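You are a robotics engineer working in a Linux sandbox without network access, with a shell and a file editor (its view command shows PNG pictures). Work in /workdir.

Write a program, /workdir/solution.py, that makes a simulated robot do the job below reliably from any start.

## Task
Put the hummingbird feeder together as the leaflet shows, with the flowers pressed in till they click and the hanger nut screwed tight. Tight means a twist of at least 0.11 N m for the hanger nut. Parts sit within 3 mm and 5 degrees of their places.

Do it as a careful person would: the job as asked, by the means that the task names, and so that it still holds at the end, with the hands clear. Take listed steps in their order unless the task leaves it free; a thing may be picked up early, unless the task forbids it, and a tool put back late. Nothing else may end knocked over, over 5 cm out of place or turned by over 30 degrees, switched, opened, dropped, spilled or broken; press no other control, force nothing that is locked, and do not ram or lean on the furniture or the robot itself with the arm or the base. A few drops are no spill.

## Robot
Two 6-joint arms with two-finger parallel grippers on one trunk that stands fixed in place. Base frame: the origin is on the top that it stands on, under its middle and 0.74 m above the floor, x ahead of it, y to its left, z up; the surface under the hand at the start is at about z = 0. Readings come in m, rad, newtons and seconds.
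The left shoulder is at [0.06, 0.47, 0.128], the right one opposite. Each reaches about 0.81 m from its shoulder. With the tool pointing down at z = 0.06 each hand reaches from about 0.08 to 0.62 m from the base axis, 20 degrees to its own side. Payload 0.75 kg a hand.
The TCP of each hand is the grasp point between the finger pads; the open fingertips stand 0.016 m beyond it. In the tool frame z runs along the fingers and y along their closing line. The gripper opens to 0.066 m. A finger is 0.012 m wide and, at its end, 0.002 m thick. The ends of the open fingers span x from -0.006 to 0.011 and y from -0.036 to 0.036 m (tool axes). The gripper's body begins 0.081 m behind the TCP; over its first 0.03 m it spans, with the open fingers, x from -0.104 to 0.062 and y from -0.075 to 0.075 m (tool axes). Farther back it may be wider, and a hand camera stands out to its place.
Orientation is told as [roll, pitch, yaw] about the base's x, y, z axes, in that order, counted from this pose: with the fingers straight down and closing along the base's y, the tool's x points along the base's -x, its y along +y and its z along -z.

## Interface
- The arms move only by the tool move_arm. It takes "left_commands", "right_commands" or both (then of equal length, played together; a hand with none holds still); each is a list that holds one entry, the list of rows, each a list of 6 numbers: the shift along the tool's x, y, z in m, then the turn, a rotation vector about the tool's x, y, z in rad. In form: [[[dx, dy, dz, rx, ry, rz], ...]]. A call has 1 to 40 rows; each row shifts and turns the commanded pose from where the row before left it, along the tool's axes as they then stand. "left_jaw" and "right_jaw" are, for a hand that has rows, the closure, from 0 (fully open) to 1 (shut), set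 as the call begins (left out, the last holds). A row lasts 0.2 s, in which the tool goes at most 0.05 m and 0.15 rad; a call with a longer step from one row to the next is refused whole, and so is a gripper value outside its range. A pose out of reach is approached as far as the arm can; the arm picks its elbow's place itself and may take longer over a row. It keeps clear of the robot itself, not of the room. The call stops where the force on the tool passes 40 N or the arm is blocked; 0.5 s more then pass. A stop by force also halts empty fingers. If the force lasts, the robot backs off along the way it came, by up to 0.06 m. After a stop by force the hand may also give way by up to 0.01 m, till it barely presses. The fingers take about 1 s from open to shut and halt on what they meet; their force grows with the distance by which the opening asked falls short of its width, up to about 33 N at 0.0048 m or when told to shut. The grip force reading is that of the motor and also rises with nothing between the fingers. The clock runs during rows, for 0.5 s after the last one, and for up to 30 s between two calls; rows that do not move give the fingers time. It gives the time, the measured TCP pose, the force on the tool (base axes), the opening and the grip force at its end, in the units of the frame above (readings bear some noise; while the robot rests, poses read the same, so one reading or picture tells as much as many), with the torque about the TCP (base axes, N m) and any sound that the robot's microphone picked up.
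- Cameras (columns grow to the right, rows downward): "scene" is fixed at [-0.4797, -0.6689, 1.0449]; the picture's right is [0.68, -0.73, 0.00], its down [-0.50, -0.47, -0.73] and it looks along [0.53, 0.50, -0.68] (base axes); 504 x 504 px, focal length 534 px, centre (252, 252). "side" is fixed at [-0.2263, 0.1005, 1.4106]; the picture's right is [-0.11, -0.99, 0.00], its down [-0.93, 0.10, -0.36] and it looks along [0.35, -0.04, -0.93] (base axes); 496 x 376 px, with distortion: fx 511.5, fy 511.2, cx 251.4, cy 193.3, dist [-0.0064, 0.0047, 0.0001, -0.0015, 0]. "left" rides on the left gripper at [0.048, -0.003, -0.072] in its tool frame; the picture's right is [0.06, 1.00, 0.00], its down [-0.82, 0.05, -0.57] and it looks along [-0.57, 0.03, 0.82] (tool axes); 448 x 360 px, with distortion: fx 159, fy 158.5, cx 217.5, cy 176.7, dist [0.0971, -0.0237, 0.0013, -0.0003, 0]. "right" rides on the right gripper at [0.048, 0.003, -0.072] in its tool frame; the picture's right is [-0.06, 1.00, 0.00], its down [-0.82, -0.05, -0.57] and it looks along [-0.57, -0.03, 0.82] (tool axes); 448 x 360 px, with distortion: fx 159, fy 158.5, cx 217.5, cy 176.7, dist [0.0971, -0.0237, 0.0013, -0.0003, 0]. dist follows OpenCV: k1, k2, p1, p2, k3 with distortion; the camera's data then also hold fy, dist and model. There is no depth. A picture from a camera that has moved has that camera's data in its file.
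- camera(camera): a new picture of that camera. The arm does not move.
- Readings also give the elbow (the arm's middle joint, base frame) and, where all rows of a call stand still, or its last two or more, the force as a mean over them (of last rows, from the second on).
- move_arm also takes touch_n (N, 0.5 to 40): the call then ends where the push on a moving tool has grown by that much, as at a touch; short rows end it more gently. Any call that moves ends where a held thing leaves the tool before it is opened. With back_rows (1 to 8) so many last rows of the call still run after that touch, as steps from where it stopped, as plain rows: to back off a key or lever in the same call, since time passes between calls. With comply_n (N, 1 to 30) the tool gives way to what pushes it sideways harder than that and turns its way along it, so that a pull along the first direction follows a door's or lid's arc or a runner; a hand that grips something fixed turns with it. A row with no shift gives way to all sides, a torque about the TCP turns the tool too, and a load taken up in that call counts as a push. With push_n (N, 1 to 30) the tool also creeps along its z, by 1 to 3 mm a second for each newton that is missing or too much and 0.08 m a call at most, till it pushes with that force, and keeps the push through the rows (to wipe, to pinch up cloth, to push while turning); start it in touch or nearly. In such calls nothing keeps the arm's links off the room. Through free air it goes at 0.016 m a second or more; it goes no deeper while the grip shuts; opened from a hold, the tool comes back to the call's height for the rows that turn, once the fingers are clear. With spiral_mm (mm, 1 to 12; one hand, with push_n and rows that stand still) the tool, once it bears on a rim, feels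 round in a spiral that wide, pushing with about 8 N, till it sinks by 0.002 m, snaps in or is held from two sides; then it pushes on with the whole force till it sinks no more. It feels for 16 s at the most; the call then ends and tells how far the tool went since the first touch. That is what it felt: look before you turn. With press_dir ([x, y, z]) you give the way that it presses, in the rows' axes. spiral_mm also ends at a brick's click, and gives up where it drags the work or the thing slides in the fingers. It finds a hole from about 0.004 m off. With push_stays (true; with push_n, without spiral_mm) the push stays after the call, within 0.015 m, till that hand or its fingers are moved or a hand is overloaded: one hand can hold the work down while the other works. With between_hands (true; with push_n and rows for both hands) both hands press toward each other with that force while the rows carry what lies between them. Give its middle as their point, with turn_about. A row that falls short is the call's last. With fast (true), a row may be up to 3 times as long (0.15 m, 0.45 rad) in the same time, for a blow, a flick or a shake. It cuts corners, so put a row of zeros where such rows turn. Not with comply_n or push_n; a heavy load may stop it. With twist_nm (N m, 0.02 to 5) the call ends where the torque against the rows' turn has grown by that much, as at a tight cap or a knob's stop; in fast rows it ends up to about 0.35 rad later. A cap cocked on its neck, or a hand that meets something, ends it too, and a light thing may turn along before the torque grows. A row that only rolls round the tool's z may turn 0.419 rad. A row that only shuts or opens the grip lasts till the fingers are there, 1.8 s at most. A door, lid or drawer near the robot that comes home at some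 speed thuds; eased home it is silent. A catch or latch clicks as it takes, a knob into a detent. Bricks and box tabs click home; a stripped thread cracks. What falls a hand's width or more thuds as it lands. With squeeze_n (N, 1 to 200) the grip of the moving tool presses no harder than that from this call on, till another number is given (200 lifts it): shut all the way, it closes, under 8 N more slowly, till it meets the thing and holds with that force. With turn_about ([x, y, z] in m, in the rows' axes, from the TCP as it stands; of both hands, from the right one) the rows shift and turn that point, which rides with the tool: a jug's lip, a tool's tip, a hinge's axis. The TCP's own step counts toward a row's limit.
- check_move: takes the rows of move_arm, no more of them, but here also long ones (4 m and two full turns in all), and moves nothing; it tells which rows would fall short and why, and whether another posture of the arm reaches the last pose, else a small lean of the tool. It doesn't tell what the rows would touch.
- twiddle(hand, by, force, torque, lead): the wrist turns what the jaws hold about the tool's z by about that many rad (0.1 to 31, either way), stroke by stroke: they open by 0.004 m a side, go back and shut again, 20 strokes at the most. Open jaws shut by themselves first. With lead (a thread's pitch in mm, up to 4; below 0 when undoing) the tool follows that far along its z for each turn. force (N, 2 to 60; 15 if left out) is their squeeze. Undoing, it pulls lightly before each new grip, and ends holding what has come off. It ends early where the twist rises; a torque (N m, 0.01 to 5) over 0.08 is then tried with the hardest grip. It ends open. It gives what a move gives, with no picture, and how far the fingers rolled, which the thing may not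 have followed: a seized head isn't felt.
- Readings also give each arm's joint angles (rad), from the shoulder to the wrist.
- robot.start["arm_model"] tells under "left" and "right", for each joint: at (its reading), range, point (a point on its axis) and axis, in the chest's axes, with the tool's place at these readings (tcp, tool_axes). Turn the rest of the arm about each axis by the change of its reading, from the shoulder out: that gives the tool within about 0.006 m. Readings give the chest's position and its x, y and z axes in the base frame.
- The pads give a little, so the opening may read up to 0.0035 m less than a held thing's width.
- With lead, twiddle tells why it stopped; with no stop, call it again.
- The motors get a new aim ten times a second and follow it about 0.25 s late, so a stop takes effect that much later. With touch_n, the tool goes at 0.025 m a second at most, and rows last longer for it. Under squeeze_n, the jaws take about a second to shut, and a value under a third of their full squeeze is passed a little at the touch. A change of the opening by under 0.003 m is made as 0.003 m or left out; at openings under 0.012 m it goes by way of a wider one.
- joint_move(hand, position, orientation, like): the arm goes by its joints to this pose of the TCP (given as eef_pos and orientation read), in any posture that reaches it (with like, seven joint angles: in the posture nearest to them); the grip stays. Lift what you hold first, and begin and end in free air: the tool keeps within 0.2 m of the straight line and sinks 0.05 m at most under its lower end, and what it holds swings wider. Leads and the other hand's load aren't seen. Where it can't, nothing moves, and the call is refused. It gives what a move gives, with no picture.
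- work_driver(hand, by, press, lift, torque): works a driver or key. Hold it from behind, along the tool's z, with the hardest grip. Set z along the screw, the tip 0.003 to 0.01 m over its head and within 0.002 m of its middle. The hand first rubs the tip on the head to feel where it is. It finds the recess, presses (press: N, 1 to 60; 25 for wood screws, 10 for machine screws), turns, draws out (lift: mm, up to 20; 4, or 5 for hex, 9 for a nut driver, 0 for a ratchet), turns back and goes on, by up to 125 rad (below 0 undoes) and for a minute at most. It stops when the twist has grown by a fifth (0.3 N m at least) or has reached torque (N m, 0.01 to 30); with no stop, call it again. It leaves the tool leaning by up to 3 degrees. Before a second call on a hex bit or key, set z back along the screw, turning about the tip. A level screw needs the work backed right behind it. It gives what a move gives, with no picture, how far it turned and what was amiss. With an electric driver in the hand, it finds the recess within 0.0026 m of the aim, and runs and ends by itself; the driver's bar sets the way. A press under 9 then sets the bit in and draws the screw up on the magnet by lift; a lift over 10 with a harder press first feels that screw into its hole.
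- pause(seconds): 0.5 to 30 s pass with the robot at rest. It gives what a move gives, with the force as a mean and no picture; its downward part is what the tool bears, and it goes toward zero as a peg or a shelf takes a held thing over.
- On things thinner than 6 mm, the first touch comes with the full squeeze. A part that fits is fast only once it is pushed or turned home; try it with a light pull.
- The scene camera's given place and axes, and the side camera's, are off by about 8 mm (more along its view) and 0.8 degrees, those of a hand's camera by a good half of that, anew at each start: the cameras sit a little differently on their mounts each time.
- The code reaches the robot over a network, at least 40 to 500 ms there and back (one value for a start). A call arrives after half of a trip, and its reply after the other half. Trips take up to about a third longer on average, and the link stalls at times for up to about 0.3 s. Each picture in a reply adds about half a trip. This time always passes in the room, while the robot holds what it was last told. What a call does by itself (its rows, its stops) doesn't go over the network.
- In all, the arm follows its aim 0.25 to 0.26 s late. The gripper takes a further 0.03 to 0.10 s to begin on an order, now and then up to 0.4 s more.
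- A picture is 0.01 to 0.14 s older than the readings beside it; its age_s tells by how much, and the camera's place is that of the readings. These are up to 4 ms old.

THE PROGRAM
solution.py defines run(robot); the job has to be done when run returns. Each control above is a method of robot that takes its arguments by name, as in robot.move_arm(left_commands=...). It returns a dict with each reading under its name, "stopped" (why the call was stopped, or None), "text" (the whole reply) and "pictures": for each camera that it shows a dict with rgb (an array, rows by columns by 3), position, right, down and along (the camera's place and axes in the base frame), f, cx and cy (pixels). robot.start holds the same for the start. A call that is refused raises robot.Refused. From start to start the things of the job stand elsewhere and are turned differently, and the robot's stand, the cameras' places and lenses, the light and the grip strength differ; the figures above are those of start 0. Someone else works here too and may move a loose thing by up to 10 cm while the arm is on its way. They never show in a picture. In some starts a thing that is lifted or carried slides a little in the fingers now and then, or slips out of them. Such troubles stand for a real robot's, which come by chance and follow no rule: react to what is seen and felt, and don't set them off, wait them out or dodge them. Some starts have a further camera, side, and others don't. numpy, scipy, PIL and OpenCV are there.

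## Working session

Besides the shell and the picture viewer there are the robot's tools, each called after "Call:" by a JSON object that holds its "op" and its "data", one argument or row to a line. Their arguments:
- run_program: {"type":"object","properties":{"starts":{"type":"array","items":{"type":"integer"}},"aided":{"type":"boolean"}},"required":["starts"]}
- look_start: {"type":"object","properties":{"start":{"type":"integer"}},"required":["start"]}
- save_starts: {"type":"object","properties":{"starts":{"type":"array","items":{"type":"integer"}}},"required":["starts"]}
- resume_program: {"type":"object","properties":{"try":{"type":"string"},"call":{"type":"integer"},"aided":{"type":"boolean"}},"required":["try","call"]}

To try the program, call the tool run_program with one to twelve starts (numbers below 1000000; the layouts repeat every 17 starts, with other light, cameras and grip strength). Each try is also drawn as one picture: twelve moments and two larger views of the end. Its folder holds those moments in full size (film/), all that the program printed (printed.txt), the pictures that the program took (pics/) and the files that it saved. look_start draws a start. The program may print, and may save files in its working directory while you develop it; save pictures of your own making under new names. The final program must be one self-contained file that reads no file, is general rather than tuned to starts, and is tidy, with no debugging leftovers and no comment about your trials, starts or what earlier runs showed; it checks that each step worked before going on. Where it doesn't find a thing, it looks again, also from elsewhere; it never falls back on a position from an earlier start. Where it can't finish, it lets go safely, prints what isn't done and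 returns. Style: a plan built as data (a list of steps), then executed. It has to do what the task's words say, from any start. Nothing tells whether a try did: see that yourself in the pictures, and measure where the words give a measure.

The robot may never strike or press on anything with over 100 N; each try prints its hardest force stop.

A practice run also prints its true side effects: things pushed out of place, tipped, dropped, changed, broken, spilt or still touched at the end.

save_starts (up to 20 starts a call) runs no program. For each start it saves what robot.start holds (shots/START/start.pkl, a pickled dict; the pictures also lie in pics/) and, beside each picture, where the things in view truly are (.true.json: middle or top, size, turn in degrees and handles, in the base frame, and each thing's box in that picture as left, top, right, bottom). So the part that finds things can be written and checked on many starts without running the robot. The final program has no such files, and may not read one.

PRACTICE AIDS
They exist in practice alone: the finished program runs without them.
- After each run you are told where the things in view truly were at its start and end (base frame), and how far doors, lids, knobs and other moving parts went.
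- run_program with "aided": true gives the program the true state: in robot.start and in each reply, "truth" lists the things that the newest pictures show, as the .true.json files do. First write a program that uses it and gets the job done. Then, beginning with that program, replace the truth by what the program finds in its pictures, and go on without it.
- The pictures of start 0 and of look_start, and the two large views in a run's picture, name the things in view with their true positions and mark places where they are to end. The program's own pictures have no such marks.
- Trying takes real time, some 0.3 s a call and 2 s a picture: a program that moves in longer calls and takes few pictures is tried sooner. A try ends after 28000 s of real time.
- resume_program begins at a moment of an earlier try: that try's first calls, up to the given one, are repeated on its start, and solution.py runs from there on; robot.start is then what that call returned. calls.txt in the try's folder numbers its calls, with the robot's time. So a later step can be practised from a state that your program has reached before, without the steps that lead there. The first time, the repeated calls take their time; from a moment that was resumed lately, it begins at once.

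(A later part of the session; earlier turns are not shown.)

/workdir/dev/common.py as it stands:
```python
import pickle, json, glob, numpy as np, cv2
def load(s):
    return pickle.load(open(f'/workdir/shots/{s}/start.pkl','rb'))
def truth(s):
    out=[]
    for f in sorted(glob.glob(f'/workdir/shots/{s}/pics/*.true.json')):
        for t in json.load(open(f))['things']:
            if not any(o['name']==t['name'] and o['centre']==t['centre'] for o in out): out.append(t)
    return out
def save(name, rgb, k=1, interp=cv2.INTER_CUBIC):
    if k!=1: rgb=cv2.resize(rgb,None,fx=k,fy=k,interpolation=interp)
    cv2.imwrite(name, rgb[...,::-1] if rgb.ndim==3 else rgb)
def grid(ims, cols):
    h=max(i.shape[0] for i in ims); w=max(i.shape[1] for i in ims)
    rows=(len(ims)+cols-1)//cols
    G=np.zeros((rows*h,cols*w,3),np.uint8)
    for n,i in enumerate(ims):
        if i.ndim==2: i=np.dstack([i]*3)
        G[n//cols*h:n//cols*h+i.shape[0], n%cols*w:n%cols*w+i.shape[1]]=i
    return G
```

View /workdir/dev/g1.png

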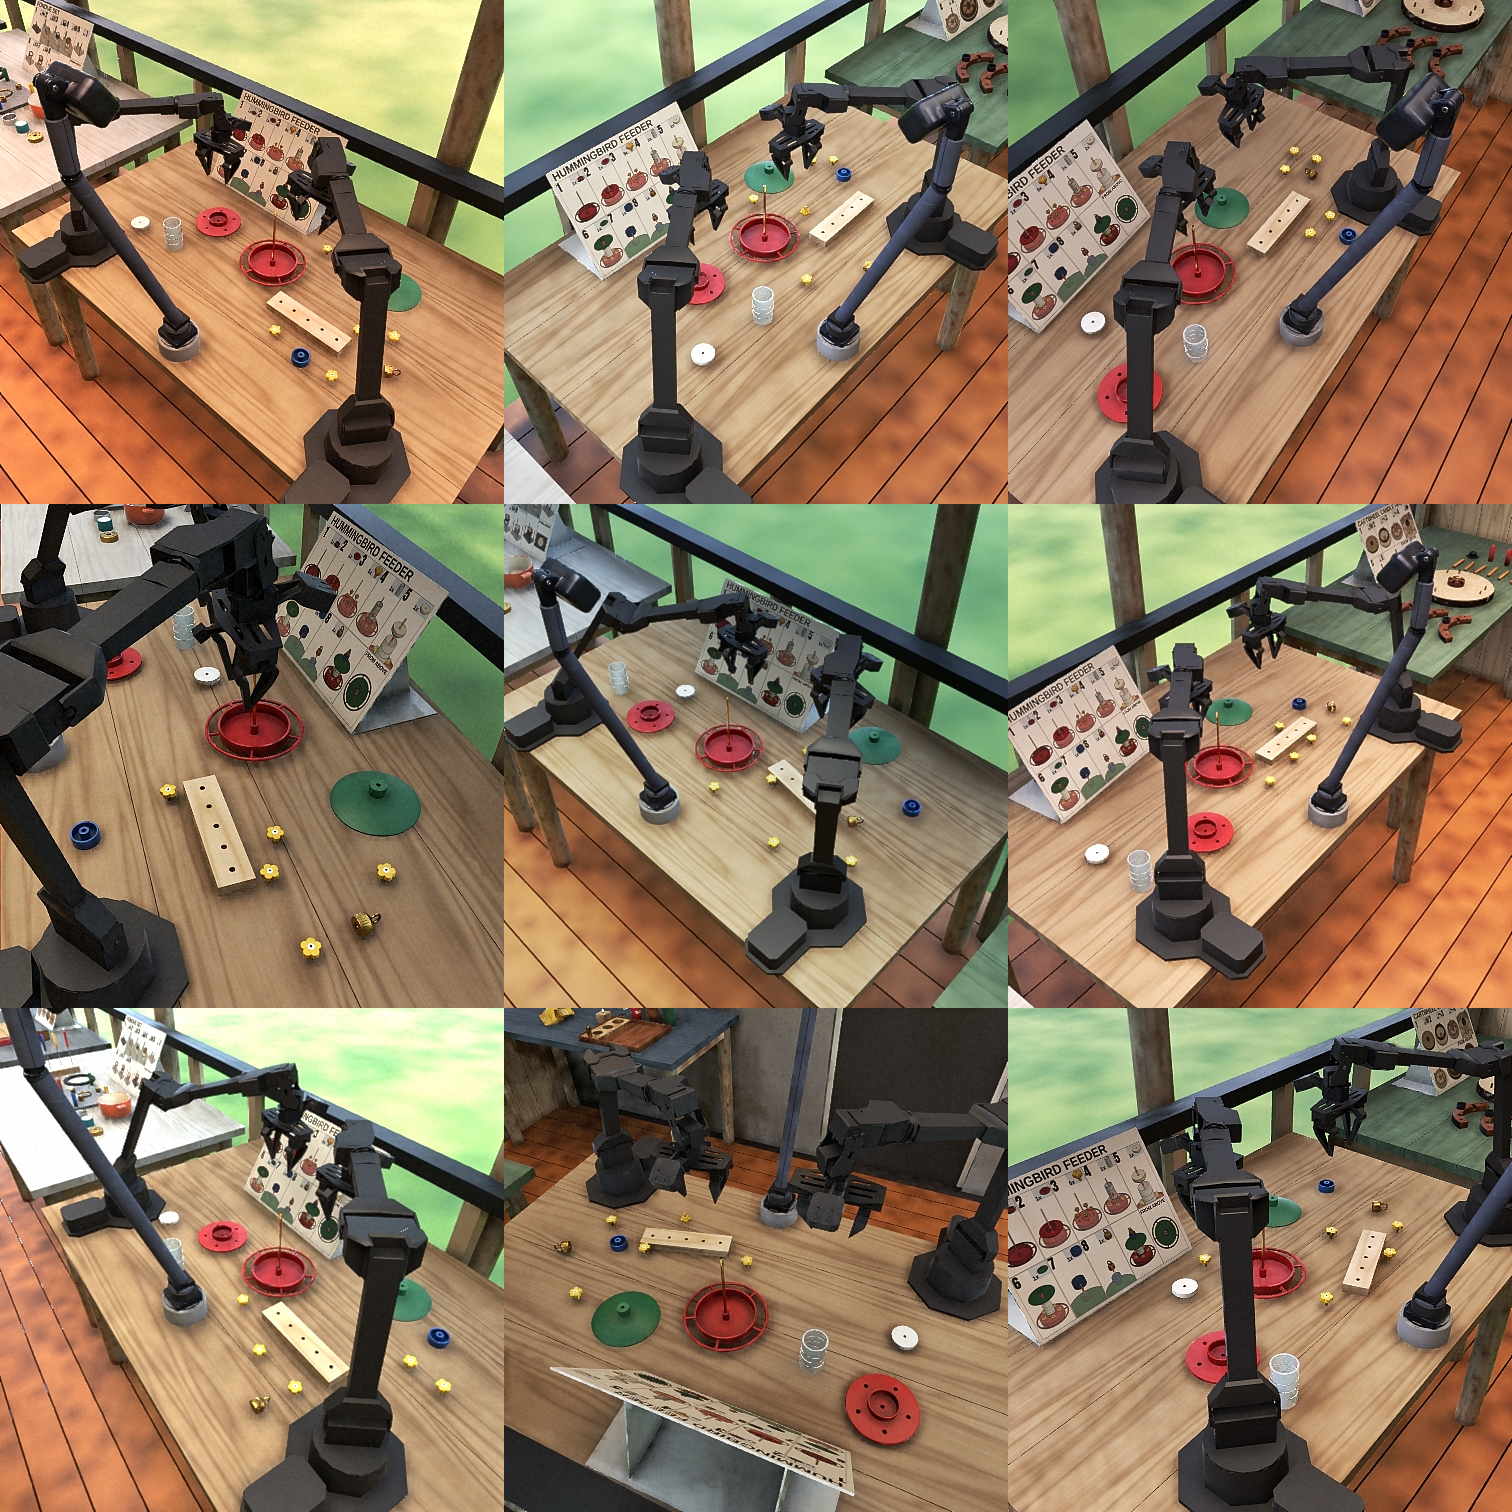

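View /workdir/dev/g2.png

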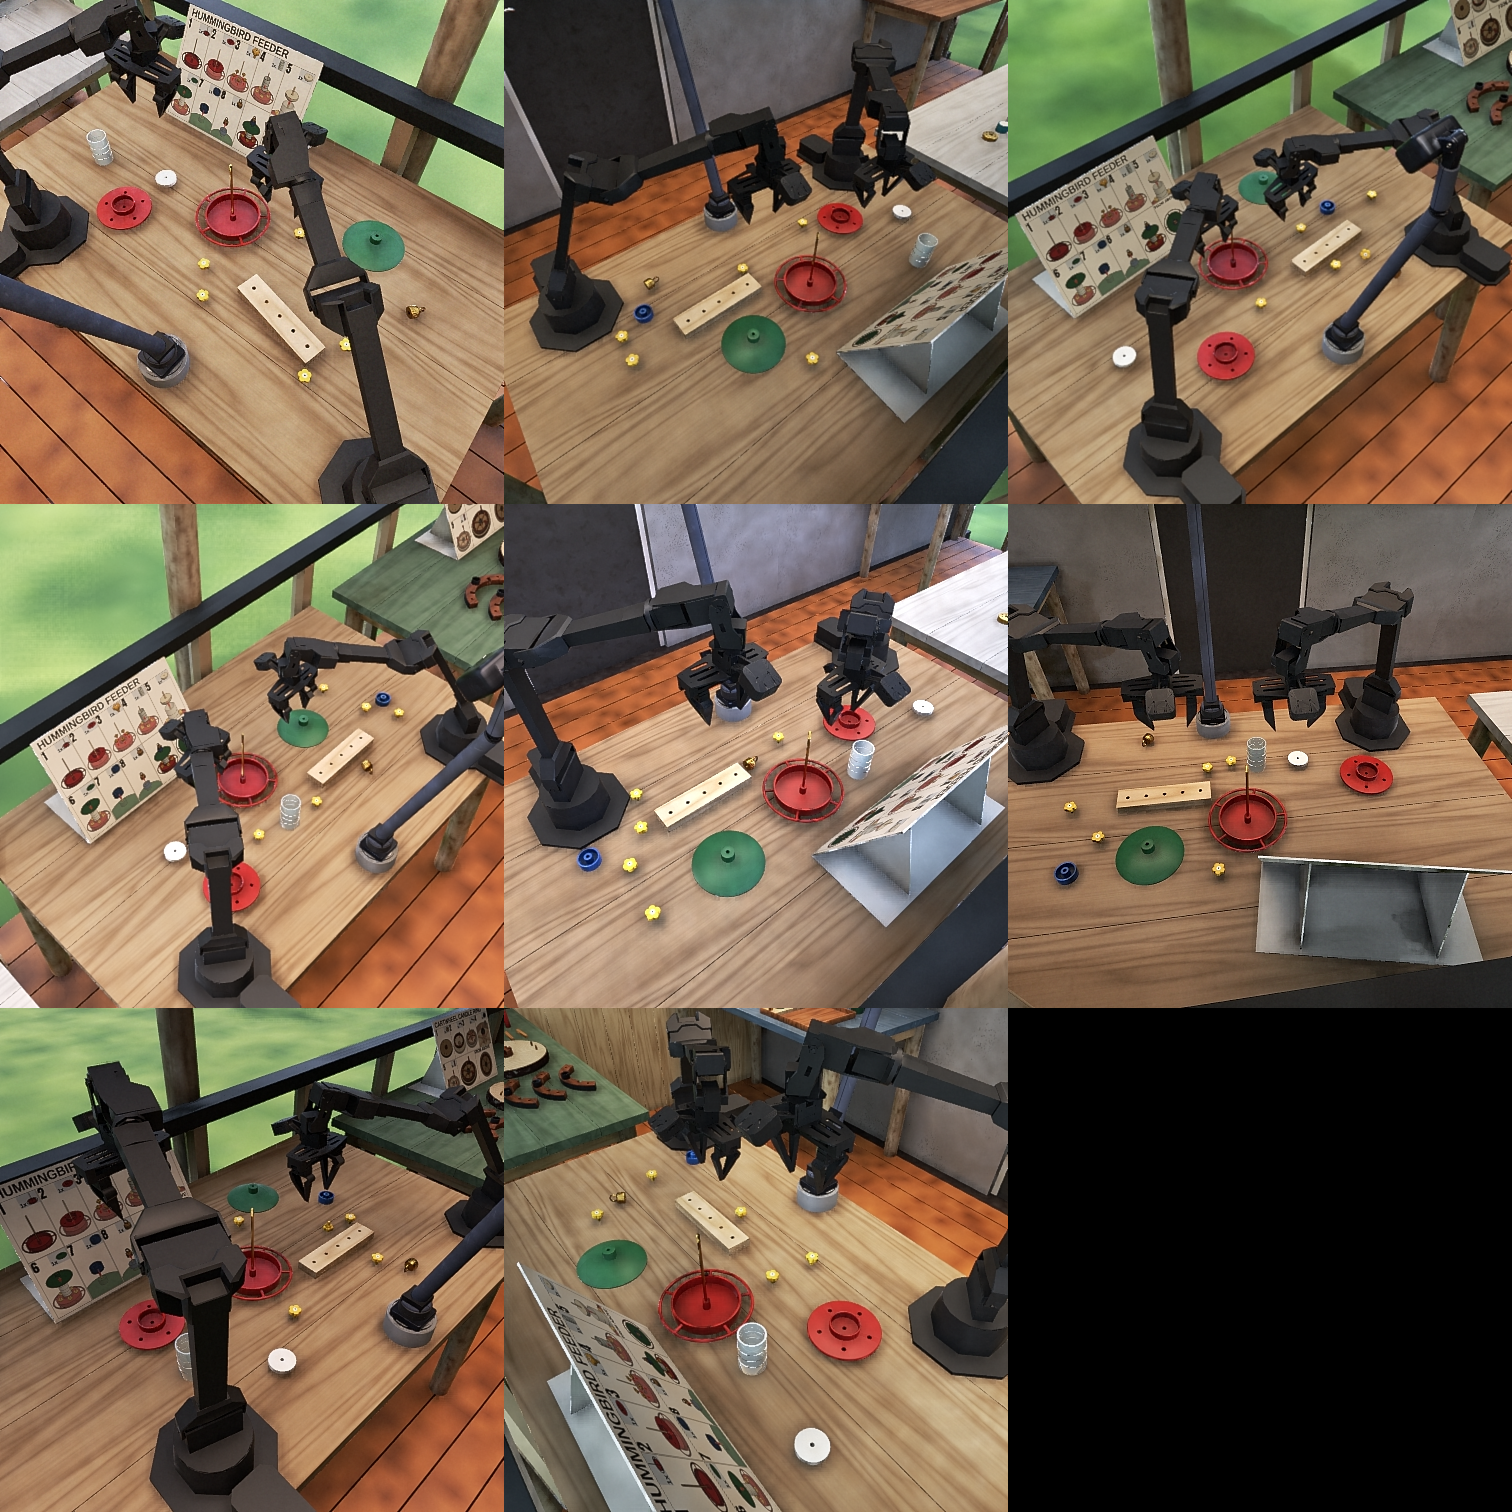

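```bash
cd /workdir; cat > dev/explib.py <<'EOF'
import numpy as np, pickle, time, cv2
from scipy.spatial.transform import Rotation as Rot
R0 = np.diag([-1.0, 1.0, -1.0])
def rpy(r, p, y): return Rot.from_euler('xyz', [r, p, y]).as_matrix() @ R0
def to_rpy(R): return Rot.from_matrix(R @ R0).as_euler('xyz')
def rv(v): return Rot.from_rotvec(v).as_matrix()
def lg(R): return Rot.from_matrix(R).as_rotvec()
LOG = []
class Arm:
    def __init__(s, robot, hand):
        s.robot, s.hand = robot, hand
        s.take(robot.start); s.cp, s.cR = s.p.copy(), s.R.copy()
    def take(s, r):
        s.r = r
        s.p = np.array(r[s.hand + '_eef_pos']); s.R = rpy(*r[s.hand + '_orientation'])
    def rows(s, p, R, step=0.04, turn=0.13, p0=None, R0_=None):
        p0 = s.cp if p0 is None else p0; Ra = s.cR if R0_ is None else R0_
        w = lg(Ra.T @ R); n = int(max(1, np.ceil(np.linalg.norm(p - p0) / step), np.ceil(np.linalg.norm(w) / turn)))
        return [list(map(float, np.r_[(Ra @ rv(w * i / n)).T @ (p - p0) / n, w / n])) for i in range(n)]
    def send(s, rows, jaw=None, tag='', **kw):
        a = {s.hand + '_commands': [rows]}
        if jaw is not None: a[s.hand + '_jaw'] = jaw
        r = s.robot.move_arm(**a, **kw); s.take(r); LOG.append((tag, s.hand, a, kw, r)); return r
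    def go(s, p, R, jaw=None, step=0.04, turn=0.13, tag='', **kw):
        p = np.array(p, float)
        rows = s.rows(p, R, step, turn)
        for i in range(0, len(rows), 40): r = s.send(rows[i:i + 40], jaw, tag, **kw)
        s.cp, s.cR = p, R
        print(tag, s.hand, 't', r['time'], 'err mm', np.round((s.p - p) * 1e3, 1), 'deg', np.round(np.degrees(lg(s.R @ R.T)), 1), 'F', r[s.hand + '_force'], 'w', r[s.hand + '_grip_width'], r['stopped'], list(r.get('pictures', {})))
        return r
    def shot(s, tag='', cam=None):
        r = s.robot.camera(camera=cam or s.hand); LOG.append((tag, s.hand, 'camera', {}, r)); return r
def dump():
    pickle.dump(LOG, open('log.pkl', 'wb'))
EOF
cat dev/explib.py > solution.py; cat >> solution.py <<'EOF'
def run(robot):
    L, Rr = Arm(robot, 'left'), Arm(robot, 'right')
    print([m for m in dir(robot) if not m.startswith('_')])
    print(robot.start.get('truth'))
    try:
        r = L.go([0.36, 0.22, 0.26], rpy(0, 0, 0), tag='up'); print(r['text']); print(r.keys())
        r = L.send([[0]*6]); print(r['text'])
        r = L.send([[0]*6]); print(r['text'])
        for y in (0.24, 0.36, 0.14):
            for (x, z) in ((0.47, 0.27), (0.47, 0.17)):
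                L.go([x, y, z], rpy(0, -0.75, 0), tag='leaf')
                r = L.shot('leaf')
        print(r['text']); print(r.keys())
        L.go([0.36, 0.24, 0.26], rpy(0, 0, 0), tag='up')
    finally:
        dump()
EOF
```

```text
(no output)
```

Call:
{"op": "run_program", "data": {
  "starts": [0],
  "aided": true
}}

```text
start 0: the program ran to its end; ended at 14 s after 16 calls; force stops 0; side effects: none; picture: runs/002_start0/film.png
truly, at the start (base frame, m): feeder basin middle [0.361, 0.019, 0.097], turned -89.0 degrees; feeder cover middle [0.384, 0.259, 0.014], turned -126.0 degrees; nectar tube middle [0.229, 0.282, 0.043], turned -33.0 degrees; tube stopper middle [0.214, 0.419, 0.009], turned 100.0 degrees; rain shade middle [0.513, -0.276, 0.021], turned 132.0 degrees; ant moat middle [0.167, -0.239, 0.011], turned 109.0 degrees; feeding flower middle [0.18, -0.147, 0.013], turned 135.0 degrees; feeding flower middle [0.17, -0.326, 0.013], turned -78.0 degrees; feeding flower middle [0.365, -0.368, 0.013], turned -115.0 degrees; feeding flower middle [0.504, -0.061, 0.013], turned -59.0 degrees; feeding flower middle [0.322, -0.294, 0.013], turned -163.0 degrees; hanger nut middle [0.278, -0.418, 0.014], turned -64.0 degrees; flower rack middle [0.26, -0.185, 0.011], turned -90.0 degrees; leaflet middle [0.628, 0.24, 0.133], turned -93.0 degrees
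truly, at the end (base frame, m): feeder basin middle [0.361, 0.019, 0.097], turned -89.0 degrees; feeder cover middle [0.384, 0.259, 0.014], turned -126.0 degrees; nectar tube middle [0.229, 0.282, 0.043], turned -33.0 degrees; tube stopper middle [0.214, 0.419, 0.009], turned 100.0 degrees; rain shade middle [0.513, -0.276, 0.021], turned 132.0 degrees; ant moat middle [0.167, -0.239, 0.011], turned 109.0 degrees; feeding flower middle [0.18, -0.147, 0.013], turned 135.0 degrees; feeding flower middle [0.17, -0.326, 0.013], turned -78.0 degrees; feeding flower middle [0.365, -0.368, 0.013], turned -115.0 degrees; feeding flower middle [0.504, -0.061, 0.013], turned -59.0 degrees; feeding flower middle [0.322, -0.294, 0.013], turned -163.0 degrees; hanger nut middle [0.278, -0.418, 0.014], turned -64.0 degrees; flower rack middle [0.26, -0.185, 0.011], turned -90.0 degrees; leaflet middle [0.628, 0.24, 0.133], turned -93.0 degrees
 tool's z of", 'chest position', 'chest axes', 'truth', 'pictures'])
time: 1.8
left_eef_pos: [0.3571, 0.2199, 0.2586]
left_orientation: [0.006, 0.004, -0.003]
left_force: [-4.5, 2.5, -3.3]
left_mean force: [-3.48, 2.15, -2.8]
left_ft_torque: [-0.05, -0.02, 0.05]
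left_grip_width: 0.066
left_grip_force: 0.0
left_joint angles: [0.7, 0.11, 0.0, 1.332, -0.002, 1.707, 0.696]
left_elbow: [0.13, 0.4111, 0.4201]
right_eef_pos: [0.3347, -0.1113, 0.2503]
right_orientation: [-0.014, 0.012, 0.011]
right_force: [1.8, 0.9, 1.2]
right_mean force: [1.02, 1.6, 0.94]
right_ft_torque: [-0.08, 0.01, -0.04]
right_grip_width: 0.066
right_grip_force: 0.1
right_joint angles: [0.916, 0.363, 0.0, 0.998, 0.002, 1.799, 0.906]
right_elbow: [0.1592, -0.3413, 0.3871]
left joints allow a turn about the tool's z of: [3.665, -2.269]
chest position: [-0.0001, 0.0002, 0.1279]
chest axes: [[1.0, 0.0, 0.0], [0.0, 1.0, 0.0], [0.0, 0.0, 1.0]]
time: 2.5
left_eef_pos: [0.3572, 0.2198, 0.2588]
left_orientation: [0.006, 0.004, -0.003]
left_force: [-2.8, 2.8, -2.8]
left_mean force: [-3.72, 2.39, -2.63]
left_ft_torque: [-0.03, -0.01, 0.08]
left_grip_width: 0.066
left_grip_force: 0.0
left_joint angles: [0.7, 0.11, 0.0, 1.33, -0.002, 1.707, 0.696]
left_elbow: [0.1308, 0.4108, 0.4199]
right_eef_pos: [0.3347, -0.1113, 0.2503]
right_orientation: [-0.014, 0.012, 0.011]
right_force: [1.6, 1.9, 1.3]
right_mean force: [0.87, 1.24, 1.3]
right_ft_torque: [-0.08, 0.0, -0.06]
right_grip_width: 0.066
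right_grip_force: 0.1
right_joint angles: [0.916, 0.363, 0.0, 0.998, 0.002, 1.799, 0.906]
right_elbow: [0.1592, -0.3413, 0.3871]
left joints allow a turn about the tool's z of: [3.665, -2.269]
chest position: [-0.0001, 0.0002, 0.1279]
chest axes: [[1.0, 0.0, 0.0], [0.0, 1.0, 0.0], [0.0, 0.0, 1.0]]
leaf left t 4.3 err mm [ 0.6 -3.4 -4.6] deg [ 0.2  1.  -0.2] F [4.6, -4.0, 1.8] w 0.066 None []
leaf left t 5.6 err mm [ 0.1 -1.1  5.3] deg [-0.3 -0.2 -0.1] F [0.2, 0.8, 2.5] w 0.066 None []
leaf left t 7.0 err mm [ 0.8 -2.4 -8.5] deg [0.1 1.2 0. ] F [0.6, -0.2, -1.5] w 0.066 None []
leaf left t 8.3 err mm [-1.  -1.7  6.8] deg [-0.5 -0.  -0.1] F [0.8, -0.2, 1.4] w 0.066 None []
leaf left t 10.4 err mm [ 0.1  4.  -1.5] deg [ 0.4  0.5 -0.3] F [-4.6, 4.7, -2.1] w 0.066 None []
leaf left t 11.7 err mm [1.  1.5 6. ] deg [-0.1 -0.   0.2] F [0.9, -0.6, 2.9] w 0.066 None []
taken
dict_keys(['stopped', 'text', 'taken', 'truth', 'pictures'])
up left t 13.6 err mm [-1.2 -0.7 -7.4] deg [ 0.7  0.4 -0. ] F [-0.6, 0.2, -3.3] w 0.066 None []
```

```bash
cd /workdir; ls -R runs/002_start0 | head -60; head -c 9000 runs/002_start0/printed.txt | cut -c1-900 | grep -v "^left_\|^right_"; cat runs/002_start0/calls.txt; cd dev; python3 -c "
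from common import *
L=pickle.load(open('../runs/002_start0/log.pkl','rb'))
ims=[l[4]['pictures']['left']['rgb'] for l in L if l[2]=='camera']
save('g1.png',grid([i[::-1,::-1] for i in ims],3))
"
```

```text
runs/002_start0:
calls.txt
film
film.png
log.pkl
pics
printed.txt
solution.py

runs/002_start0/film:
00_0s.png
01_0s.png
02_6s.png
03_6s.png
04_6s.png
05_6s.png
06_12s.png
07_12s.png
08_12s.png
09_12s.png
10_14s.png
11_14s.png

runs/002_start0/pics:
000_left.json
000_left.png
000_right.json
000_right.png
000_scene.json
000_scene.png
000_side.json
000_side.png
005_left.json
005_left.png
008_left.json
008_left.png
010_left.json
010_left.png
012_left.json
012_left.png
014_left.json
014_left.png
017_left.json
017_left.png
['Refused', 'start']
[{'name': 'feeder basin', 'centre': [0.361, 0.019, 0.097], 'size': [0.185, 0.186, 0.195], 'yaw': -89.0, 'tilt': 0, 'foot_top_z': [0.0, 0.195]}, {'name': 'feeder cover', 'centre': [0.384, 0.259, 0.014], 'size': [0.138, 0.138, 0.027], 'yaw': -126.0, 'tilt': 0, 'foot_top_z': [0.0, 0.027]}, {'name': 'nectar tube', 'centre': [0.229, 0.282, 0.043], 'size': [0.05, 0.05, 0.085], 'yaw': -33.0, 'tilt': 0, 'foot_top_z': [0.0, 0.085]}, {'name': 'tube stopper', 'centre': [0.214, 0.419, 0.009], 'size': [0.054, 0.054, 0.017], 'yaw': 100.0, 'tilt': 0, 'foot_top_z': [0.0, 0.017]}, {'name': 'rain shade', 'centre': [0.513, -0.276, 0.021], 'size': [0.15, 0.15, 0.041], 'yaw': 132.0, 'tilt': 0, 'foot_top_z': [0.0, 0.041]}, {'name': 'ant moat', 'centre': [0.167, -0.239, 0.011], 'size': [0.044, 0.044, 0.022], 'yaw': 109.0, 'tilt': 0, 'foot_top_z': [0.0, 0.022]}, {'name': 'feeding flower', 'centre': [0.18, -0.14
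up left t 1.0 err mm [-3.  -0.4 -2.1] deg [ 0.3  0.2 -0.2] F [-4.2, 2.7, -2.6] w 0.066 None []
time: 1.0
left joints allow a turn about the tool's z of: [3.665, -2.269]
chest position: [-0.0001, 0.0002, 0.1279]
chest axes: [[1.0, 0.0, 0.0], [0.0, 1.0, 0.0], [0.0, 0.0, 1.0]]
dict_keys(['stopped', 'text', 'time', 'left_eef_pos', 'left_orientation', 'left_force', 'left_ft_torque', 'left_grip_width', 'left_grip_force', 'left_joint angles', 'left_elbow', 'right_eef_pos', 'right_orientation', 'right_force', 'right_ft_torque', 'right_grip_width', 'right_grip_force', 'right_joint angles', 'right_elbow', "left joints allow a turn about the tool's z of", 'chest position', 'chest axes', 'truth', 'pictures'])
time: 1.8
left joints allow a turn about the tool's z of: [3.665, -2.269]
chest position: [-0.0001, 0.0002, 0.1279]
chest axes: [[1.0, 0.0, 0.0], [0.0, 1.0, 0.0], [0.0, 0.0, 1.0]]
time: 2.5
left joints allow a turn about the tool's z of: [3.665, -2.269]
chest position: [-0.0001, 0.0002, 0.1279]
chest axes: [[1.0, 0.0, 0.0], [0.0, 1.0, 0.0], [0.0, 0.0, 1.0]]
leaf left t 4.3 err mm [ 0.6 -3.4 -4.6] deg [ 0.2  1.  -0.2] F [4.6, -4.0, 1.8] w 0.066 None []
leaf left t 5.6 err mm [ 0.1 -1.1  5.3] deg [-0.3 -0.2 -0.1] F [0.2, 0.8, 2.5] w 0.066 None []
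leaf left t 7.0 err mm [ 0.8 -2.4 -8.5] deg [0.1 1.2 0. ] F [0.6, -0.2, -1.5] w 0.066 None []
leaf left t 8.3 err mm [-1.  -1.7  6.8] deg [-0.5 -0.  -0.1] F [0.8, -0.2, 1.4] w 0.066 None []
leaf left t 10.4 err mm [ 0.1  4.  -1.5] deg [ 0.4  0.5 -0.3] F [-4.6, 4.7, -2.1] w 0.066 None []
leaf left t 11.7 err mm [1.  1.5 6. ] deg [-0.1 -0.   0.2] F [0.9, -0.6, 2.9] w 0.066 None []
taken
dict_keys(['stopped', 'text', 'taken', 'truth', 'pictures'])
up left t 13.6 err mm [-1.2 -0.7 -7.4] deg [ 0.7  0.4 -0. ] F [-0.6, 0.2, -3.3] w 0.066 None []
1 1.0 s move_arm
2 1.8 s move_arm
3 2.5 s move_arm
4 4.3 s move_arm
5 4.4 s camera
6 5.6 s move_arm
7 5.6 s camera
8 7.0 s move_arm
9 7.1 s camera
10 8.3 s move_arm
11 8.4 s camera
12 10.4 s move_arm
13 10.5 s camera
14 11.7 s move_arm
15 11.8 s camera
16 13.6 s move_arm
```

View /workdir/dev/g1.png

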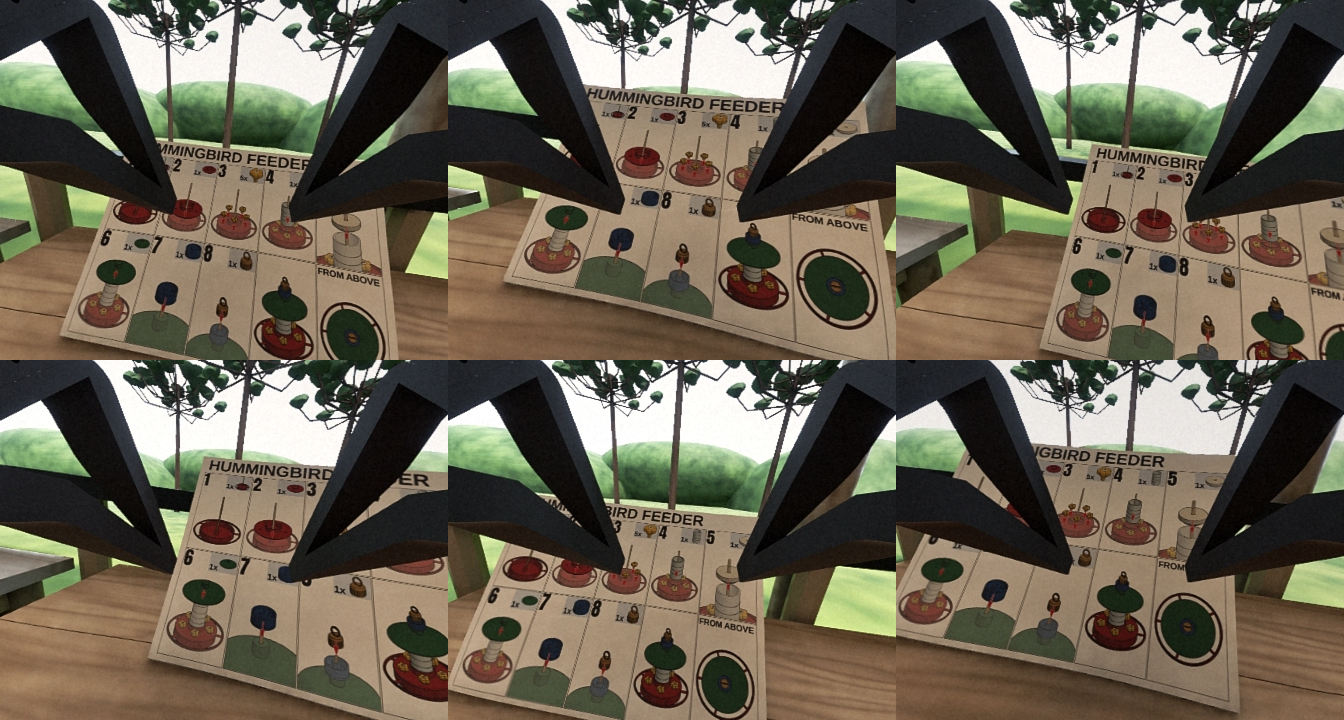

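```bash
cd /workdir; cat dev/explib.py > solution.py; cat >> solution.py <<'EOF'
def view(A, tgt, yaw, pitch, dist, tag, off=0.03):
    R = rpy(0, pitch, yaw)
    p = np.array(tgt) - R[:, 2] * dist - R[:, 0] * off
    A.go(p, R, tag=tag); A.shot(tag)
def run(robot):
    L, Rr = Arm(robot, 'left'), Arm(robot, 'right')
    try:
        L.go([0.38, 0.3, 0.26], rpy(0, -0.6, 0), tag='up')
        for y in (0.37, 0.29, 0.21, 0.13):
            L.go([0.535, y, 0.19], rpy(0, -1.0, 0), tag='leaf'); L.shot('leaf')
            L.go([0.505, y, 0.10], rpy(0, -1.0, 0), tag='leaf'); L.shot('leaf')
        L.go([0.38, 0.26, 0.24], rpy(0, 0, 0), tag='up')
        for name, t in (('cover', [0.384, 0.259, 0.027]), ('tube', [0.229, 0.282, 0.085]), ('stopper', [0.214, 0.419, 0.017])):
            L.go([t[0], t[1], 0.17], rpy(0, 0, -0.7), tag='up')
            view(L, t, -0.7, 0, 0.03, name, 0.0)
            view(L, t, -0.7, 0, 0.06, name, 0.02)
            L.go([t[0], t[1], 0.17], rpy(0, 0, -0.7), tag='up')
        view(L, [0.229, 0.282, 0.06], -1.0, -0.5, 0.06, 'tube', 0.0)
        L.go([0.25, 0.35, 0.25], rpy(0, 0, -0.7), tag='up')
        for name, t in (('flower', [0.322, -0.294, 0.025]), ('nut', [0.278, -0.418, 0.028]), ('moat', [0.167, -0.239, 0.022]), ('shade', [0.513, -0.276, 0.041])):
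            Rr.go([t[0], t[1], 0.12], rpy(0, 0, 0.4), tag='up')
            view(Rr, t, 0.4, 0, 0.0, name, 0.0)
            view(Rr, t, 0.4, 0, 0.03, name, 0.0)
            view(Rr, t, 0.4, -0.6, 0.04, name, 0.0)
            Rr.go([t[0], t[1], 0.12], rpy(0, 0, 0.4), tag='up')
        Rr.go([0.33, -0.1, 0.25], rpy(0, 0, 1.0), tag='up')
        view(Rr, [0.361, 0.019, 0.195], 1.0, 0, 0.03, 'rod', 0.0)
        view(Rr, [0.361, 0.019, 0.195], 1.0, -0.7, 0.03, 'rod', 0.0)
        view(Rr, [0.361, 0.019, 0.12], 1.0, -0.7, 0.08, 'basin', 0.0)
        view(Rr, [0.361, 0.019, 0.04], 1.0, -0.7, 0.1, 'basin', 0.0)
    finally:
        dump()
EOF
```

```text
(no output)
```

Call:
{"op": "run_program", "data": {
  "starts": [0],
  "aided": true
}}

```text
start 0: the program ran to its end; ended at 70 s after 80 calls; force stops 0; side effects: none; picture: runs/003_start0/film.png
truly, at the start (base frame, m): feeder basin middle [0.361, 0.019, 0.097], turned -89.0 degrees; feeder cover middle [0.384, 0.259, 0.014], turned -126.0 degrees; nectar tube middle [0.229, 0.282, 0.043], turned -33.0 degrees; tube stopper middle [0.214, 0.419, 0.009], turned 100.0 degrees; rain shade middle [0.513, -0.276, 0.021], turned 132.0 degrees; ant moat middle [0.167, -0.239, 0.011], turned 109.0 degrees; feeding flower middle [0.18, -0.147, 0.013], turned 135.0 degrees; feeding flower middle [0.17, -0.326, 0.013], turned -78.0 degrees; feeding flower middle [0.365, -0.368, 0.013], turned -115.0 degrees; feeding flower middle [0.504, -0.061, 0.013], turned -59.0 degrees; feeding flower middle [0.322, -0.294, 0.013], turned -163.0 degrees; hanger nut middle [0.278, -0.418, 0.014], turned -64.0 degrees; flower rack middle [0.26, -0.185, 0.011], turned -90.0 degrees; leaflet middle [0.628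, 0.24, 0.133], turned -93.0 degrees
truly, at the end (base frame, m): feeder basin middle [0.361, 0.019, 0.097], turned -89.0 degrees; feeder cover middle [0.384, 0.259, 0.014], turned -126.0 degrees; nectar tube middle [0.229, 0.282, 0.043], turned -33.0 degrees; tube stopper middle [0.214, 0.419, 0.009], turned 100.0 degrees; rain shade middle [0.513, -0.276, 0.021], turned 132.0 degrees; ant moat middle [0.167, -0.239, 0.011], turned 109.0 degrees; feeding flower middle [0.18, -0.147, 0.013], turned 135.0 degrees; feeding flower middle [0.17, -0.326, 0.013], turned -78.0 degrees; feeding flower middle [0.365, -0.368, 0.013], turned -115.0 degrees; feeding flower middle [0.504, -0.061, 0.013], turned -59.0 degrees; feeding flower middle [0.322, -0.294, 0.013], turned -163.0 degrees; hanger nut middle [0.278, -0.418, 0.014], turned -64.0 degrees; flower rack middle [0.26, -0.185, 0.011], turned -90.0 degrees; leaflet middle [0.628, 0.24, 0.133], turned -93.0 degrees
 -3.4] deg [-0.6 -0.  -0.7] F [-2.6, 1.1, -3.4] w 0.066 None []
up right t 34.6 err mm [-2.6  1.4 -0.6] deg [ 0.1  0.2 -0.1] F [2.8, 2.5, -0.1] w 0.066 None []
flower right t 35.8 err mm [2.3 3.9 3.7] deg [ 0.8 -0.5 -0.2] F [0.8, 0.5, 1.6] w 0.066 None []
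flower right t 36.6 err mm [-4.6 -0.1 -6.3] deg [-0.   0.7 -0.1] F [-1.4, -0.2, -2.9] w 0.066 None []
flower right t 38.5 err mm [2.7 0.4 0.3] deg [ 0.3  0.1 -0.4] F [4.2, 2.1, -0.2] w 0.066 None []
up right t 40.4 err mm [-4.6  0.8 -0.4] deg [0.6 0.1 0. ] F [-3.5, -1.7, -1.1] w 0.066 None []
up right t 41.8 err mm [1.9 2.8 0.3] deg [ 0.7  0.  -0.1] F [3.4, 2.1, 1.2] w 0.066 None []
nut right t 43.0 err mm [1.3 2.2 1.8] deg [ 0.8 -0.5 -0.5] F [1.3, -0.6, 1.5] w 0.066 None []
nut right t 43.9 err mm [-6.4  1.2 -5.8] deg [ 0.7  0.7 -0.2] F [-0.3, -0.3, -2.7] w 0.066 None []
nut right t 45.6 err mm [ 0.   4.2 -0. ] deg [0.7 0.2 0.5] F [2.8, 0.6, 1.9] w 0.066 None []
up right t 47.3 err mm [-3.4  0.4 -2.7] deg [ 1.  -0.  -0.2] F [-2.6, -2.5, -2.1] w 0.066 None []
up right t 49.1 err mm [-0.6 -4.  -3.3] deg [ 0.1 -0.3 -0. ] F [-0.9, -4.4, -0.1] w 0.066 None []
moat right t 50.2 err mm [2.6 1.8 2.8] deg [ 0.9 -0.7 -0.2] F [1.2, -0.4, 1.7] w 0.066 None []
moat right t 51.1 err mm [-0.8 -4.  -6.1] deg [-0.4 -0.2 -0.1] F [1.4, -0.9, -2.7] w 0.066 None []
moat right t 52.8 err mm [1.2 2.9 2.4] deg [ 0.8 -0.2 -0.3] F [0.2, 1.0, 1.2] w 0.066 None []
up right t 54.5 err mm [-1.2 -2.5 -0.7] deg [ 0.1 -0.8 -0. ] F [-2.5, -2.7, -1.1] w 0.066 None []
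up right t 56.8 err mm [-5.9  0.6  0.3] deg [ 0.3  0.4 -0.3] F [-6.1, -2.8, -1.8] w 0.066 None []
shade right t 57.8 err mm [0.8 2.6 6.4] deg [ 0.5 -0.3 -0.2] F [1.2, 0.6, 2.4] w 0.066 None []
shade right t 58.7 err mm [ -4.1   0.9 -12.5] deg [-0.1  1.7 -0.2] F [-1.3, 0.1, -3.1] w 0.066 None []
shade right t 60.4 err mm [-1.4  2.4 -5.5] deg [ 0.5  1.2 -0.2] F [3.6, 1.7, -1.2] w 0.066 None []
up right t 62.3 err mm [-3.2  2.2 -1.8] deg [0.6 0.4 0.3] F [-7.7, -2.6, -1.5] w 0.066 None []
up right t 64.5 err mm [ 0.5 -1.7  2.4] deg [ 0.1 -0.2 -0.6] F [-4.5, -5.9, -3.9] w 0.066 None []
rod right t 65.8 err mm [-10.5 -55.3  11.4] deg [ 0.1 -0.1 -0.2] F [1.6, 1.7, -0.3] w 0.066 None []
rod right t 67.8 err mm [-13.7 -56.1   5.5] deg [-1.2  0.8 -0.5] F [3.2, 4.1, 2.2] w 0.066 None []
basin right t 68.9 err mm [-13.9 -54.9  10.8] deg [-0.6  0.4 -0.2] F [3.5, 4.7, 1.0] w 0.066 None []
basin right t 70.0 err mm [-13.4 -53.7  20.5] deg [ 0.3 -0.2 -0. ] F [-0.7, 1.6, 1.3] w 0.066 None []
```

```bash
cd /workdir/dev; python3 -c "
from common import *
L=pickle.load(open('../runs/003_start0/log.pkl','rb'))
ims=[(l[0],l[4]['pictures'][l[1]]['rgb']) for l in L if l[2]=='camera']
save('g1.png',grid([i[::-1,::-1] for t,i in ims if t=='leaf'],4))
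save('g2.png',grid([i[::-1,::-1] for t,i in ims if t in('cover','tube','stopper','rod','basin')],4))
save('g3.png',grid([i[::-1,::-1] for t,i in ims if t in('flower','nut','moat','shade')],3))
for l in L:
    if l[0]=='rod' and l[2]!='camera': print(l[2]); print(l[4]['text']); break
"
```

```text
{'right_commands': [[[-0.029221104668513003, 0.009552593467315967, 0.006249999999999999, 0.0, 0.0, 0.0], [-0.029221104668513003, 0.009552593467315967, 0.006249999999999999, 0.0, 0.0, 0.0], [-0.029221104668513003, 0.009552593467315967, 0.006249999999999999, 0.0, 0.0, 0.0], [-0.029221104668513003, 0.009552593467315967, 0.006249999999999999, 0.0, 0.0, 0.0]]]}
time: 65.8
left_eef_pos: [0.2505, 0.3508, 0.2488]
left_orientation: [-0.004, -0.007, -0.703]
left_force: [-0.2, 0.0, -0.7]
left_ft_torque: [0.0, 0.0, -0.04]
left_grip_width: 0.066
left_grip_force: 0.0
left_joint angles: [0.555, -0.445, 0.0, 1.936, 0.003, 1.646, -0.148]
left_elbow: [-0.004, 0.51, 0.424]
right_eef_pos: [0.3505, -0.0363, 0.2364]
right_orientation: [0.0, -0.003, 0.996]
right_force: [1.6, 1.7, -0.3]
right_ft_torque: [-0.05, -0.06, 0.04]
right_grip_width: 0.066
right_grip_force: 0.0
right_joint angles: [0.981, 0.82, 0.0, 0.237, 0.0, 2.08, -0.017]
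right_elbow: [0.2049, -0.2541, 0.289]
right hand out of reach, approached as far as the arm can: row 3 (row 3: the arm is stretched; short by 0.027 m and 0.0 rad)
right joints allow a turn about the tool's z of: [2.967, -2.967]
chest position: [-0.0001, 0.0002, 0.1279]
chest axes: [[1.0, 0.0, 0.0], [0.0, 1.0, 0.0], [0.0, 0.0, 1.0]]
```

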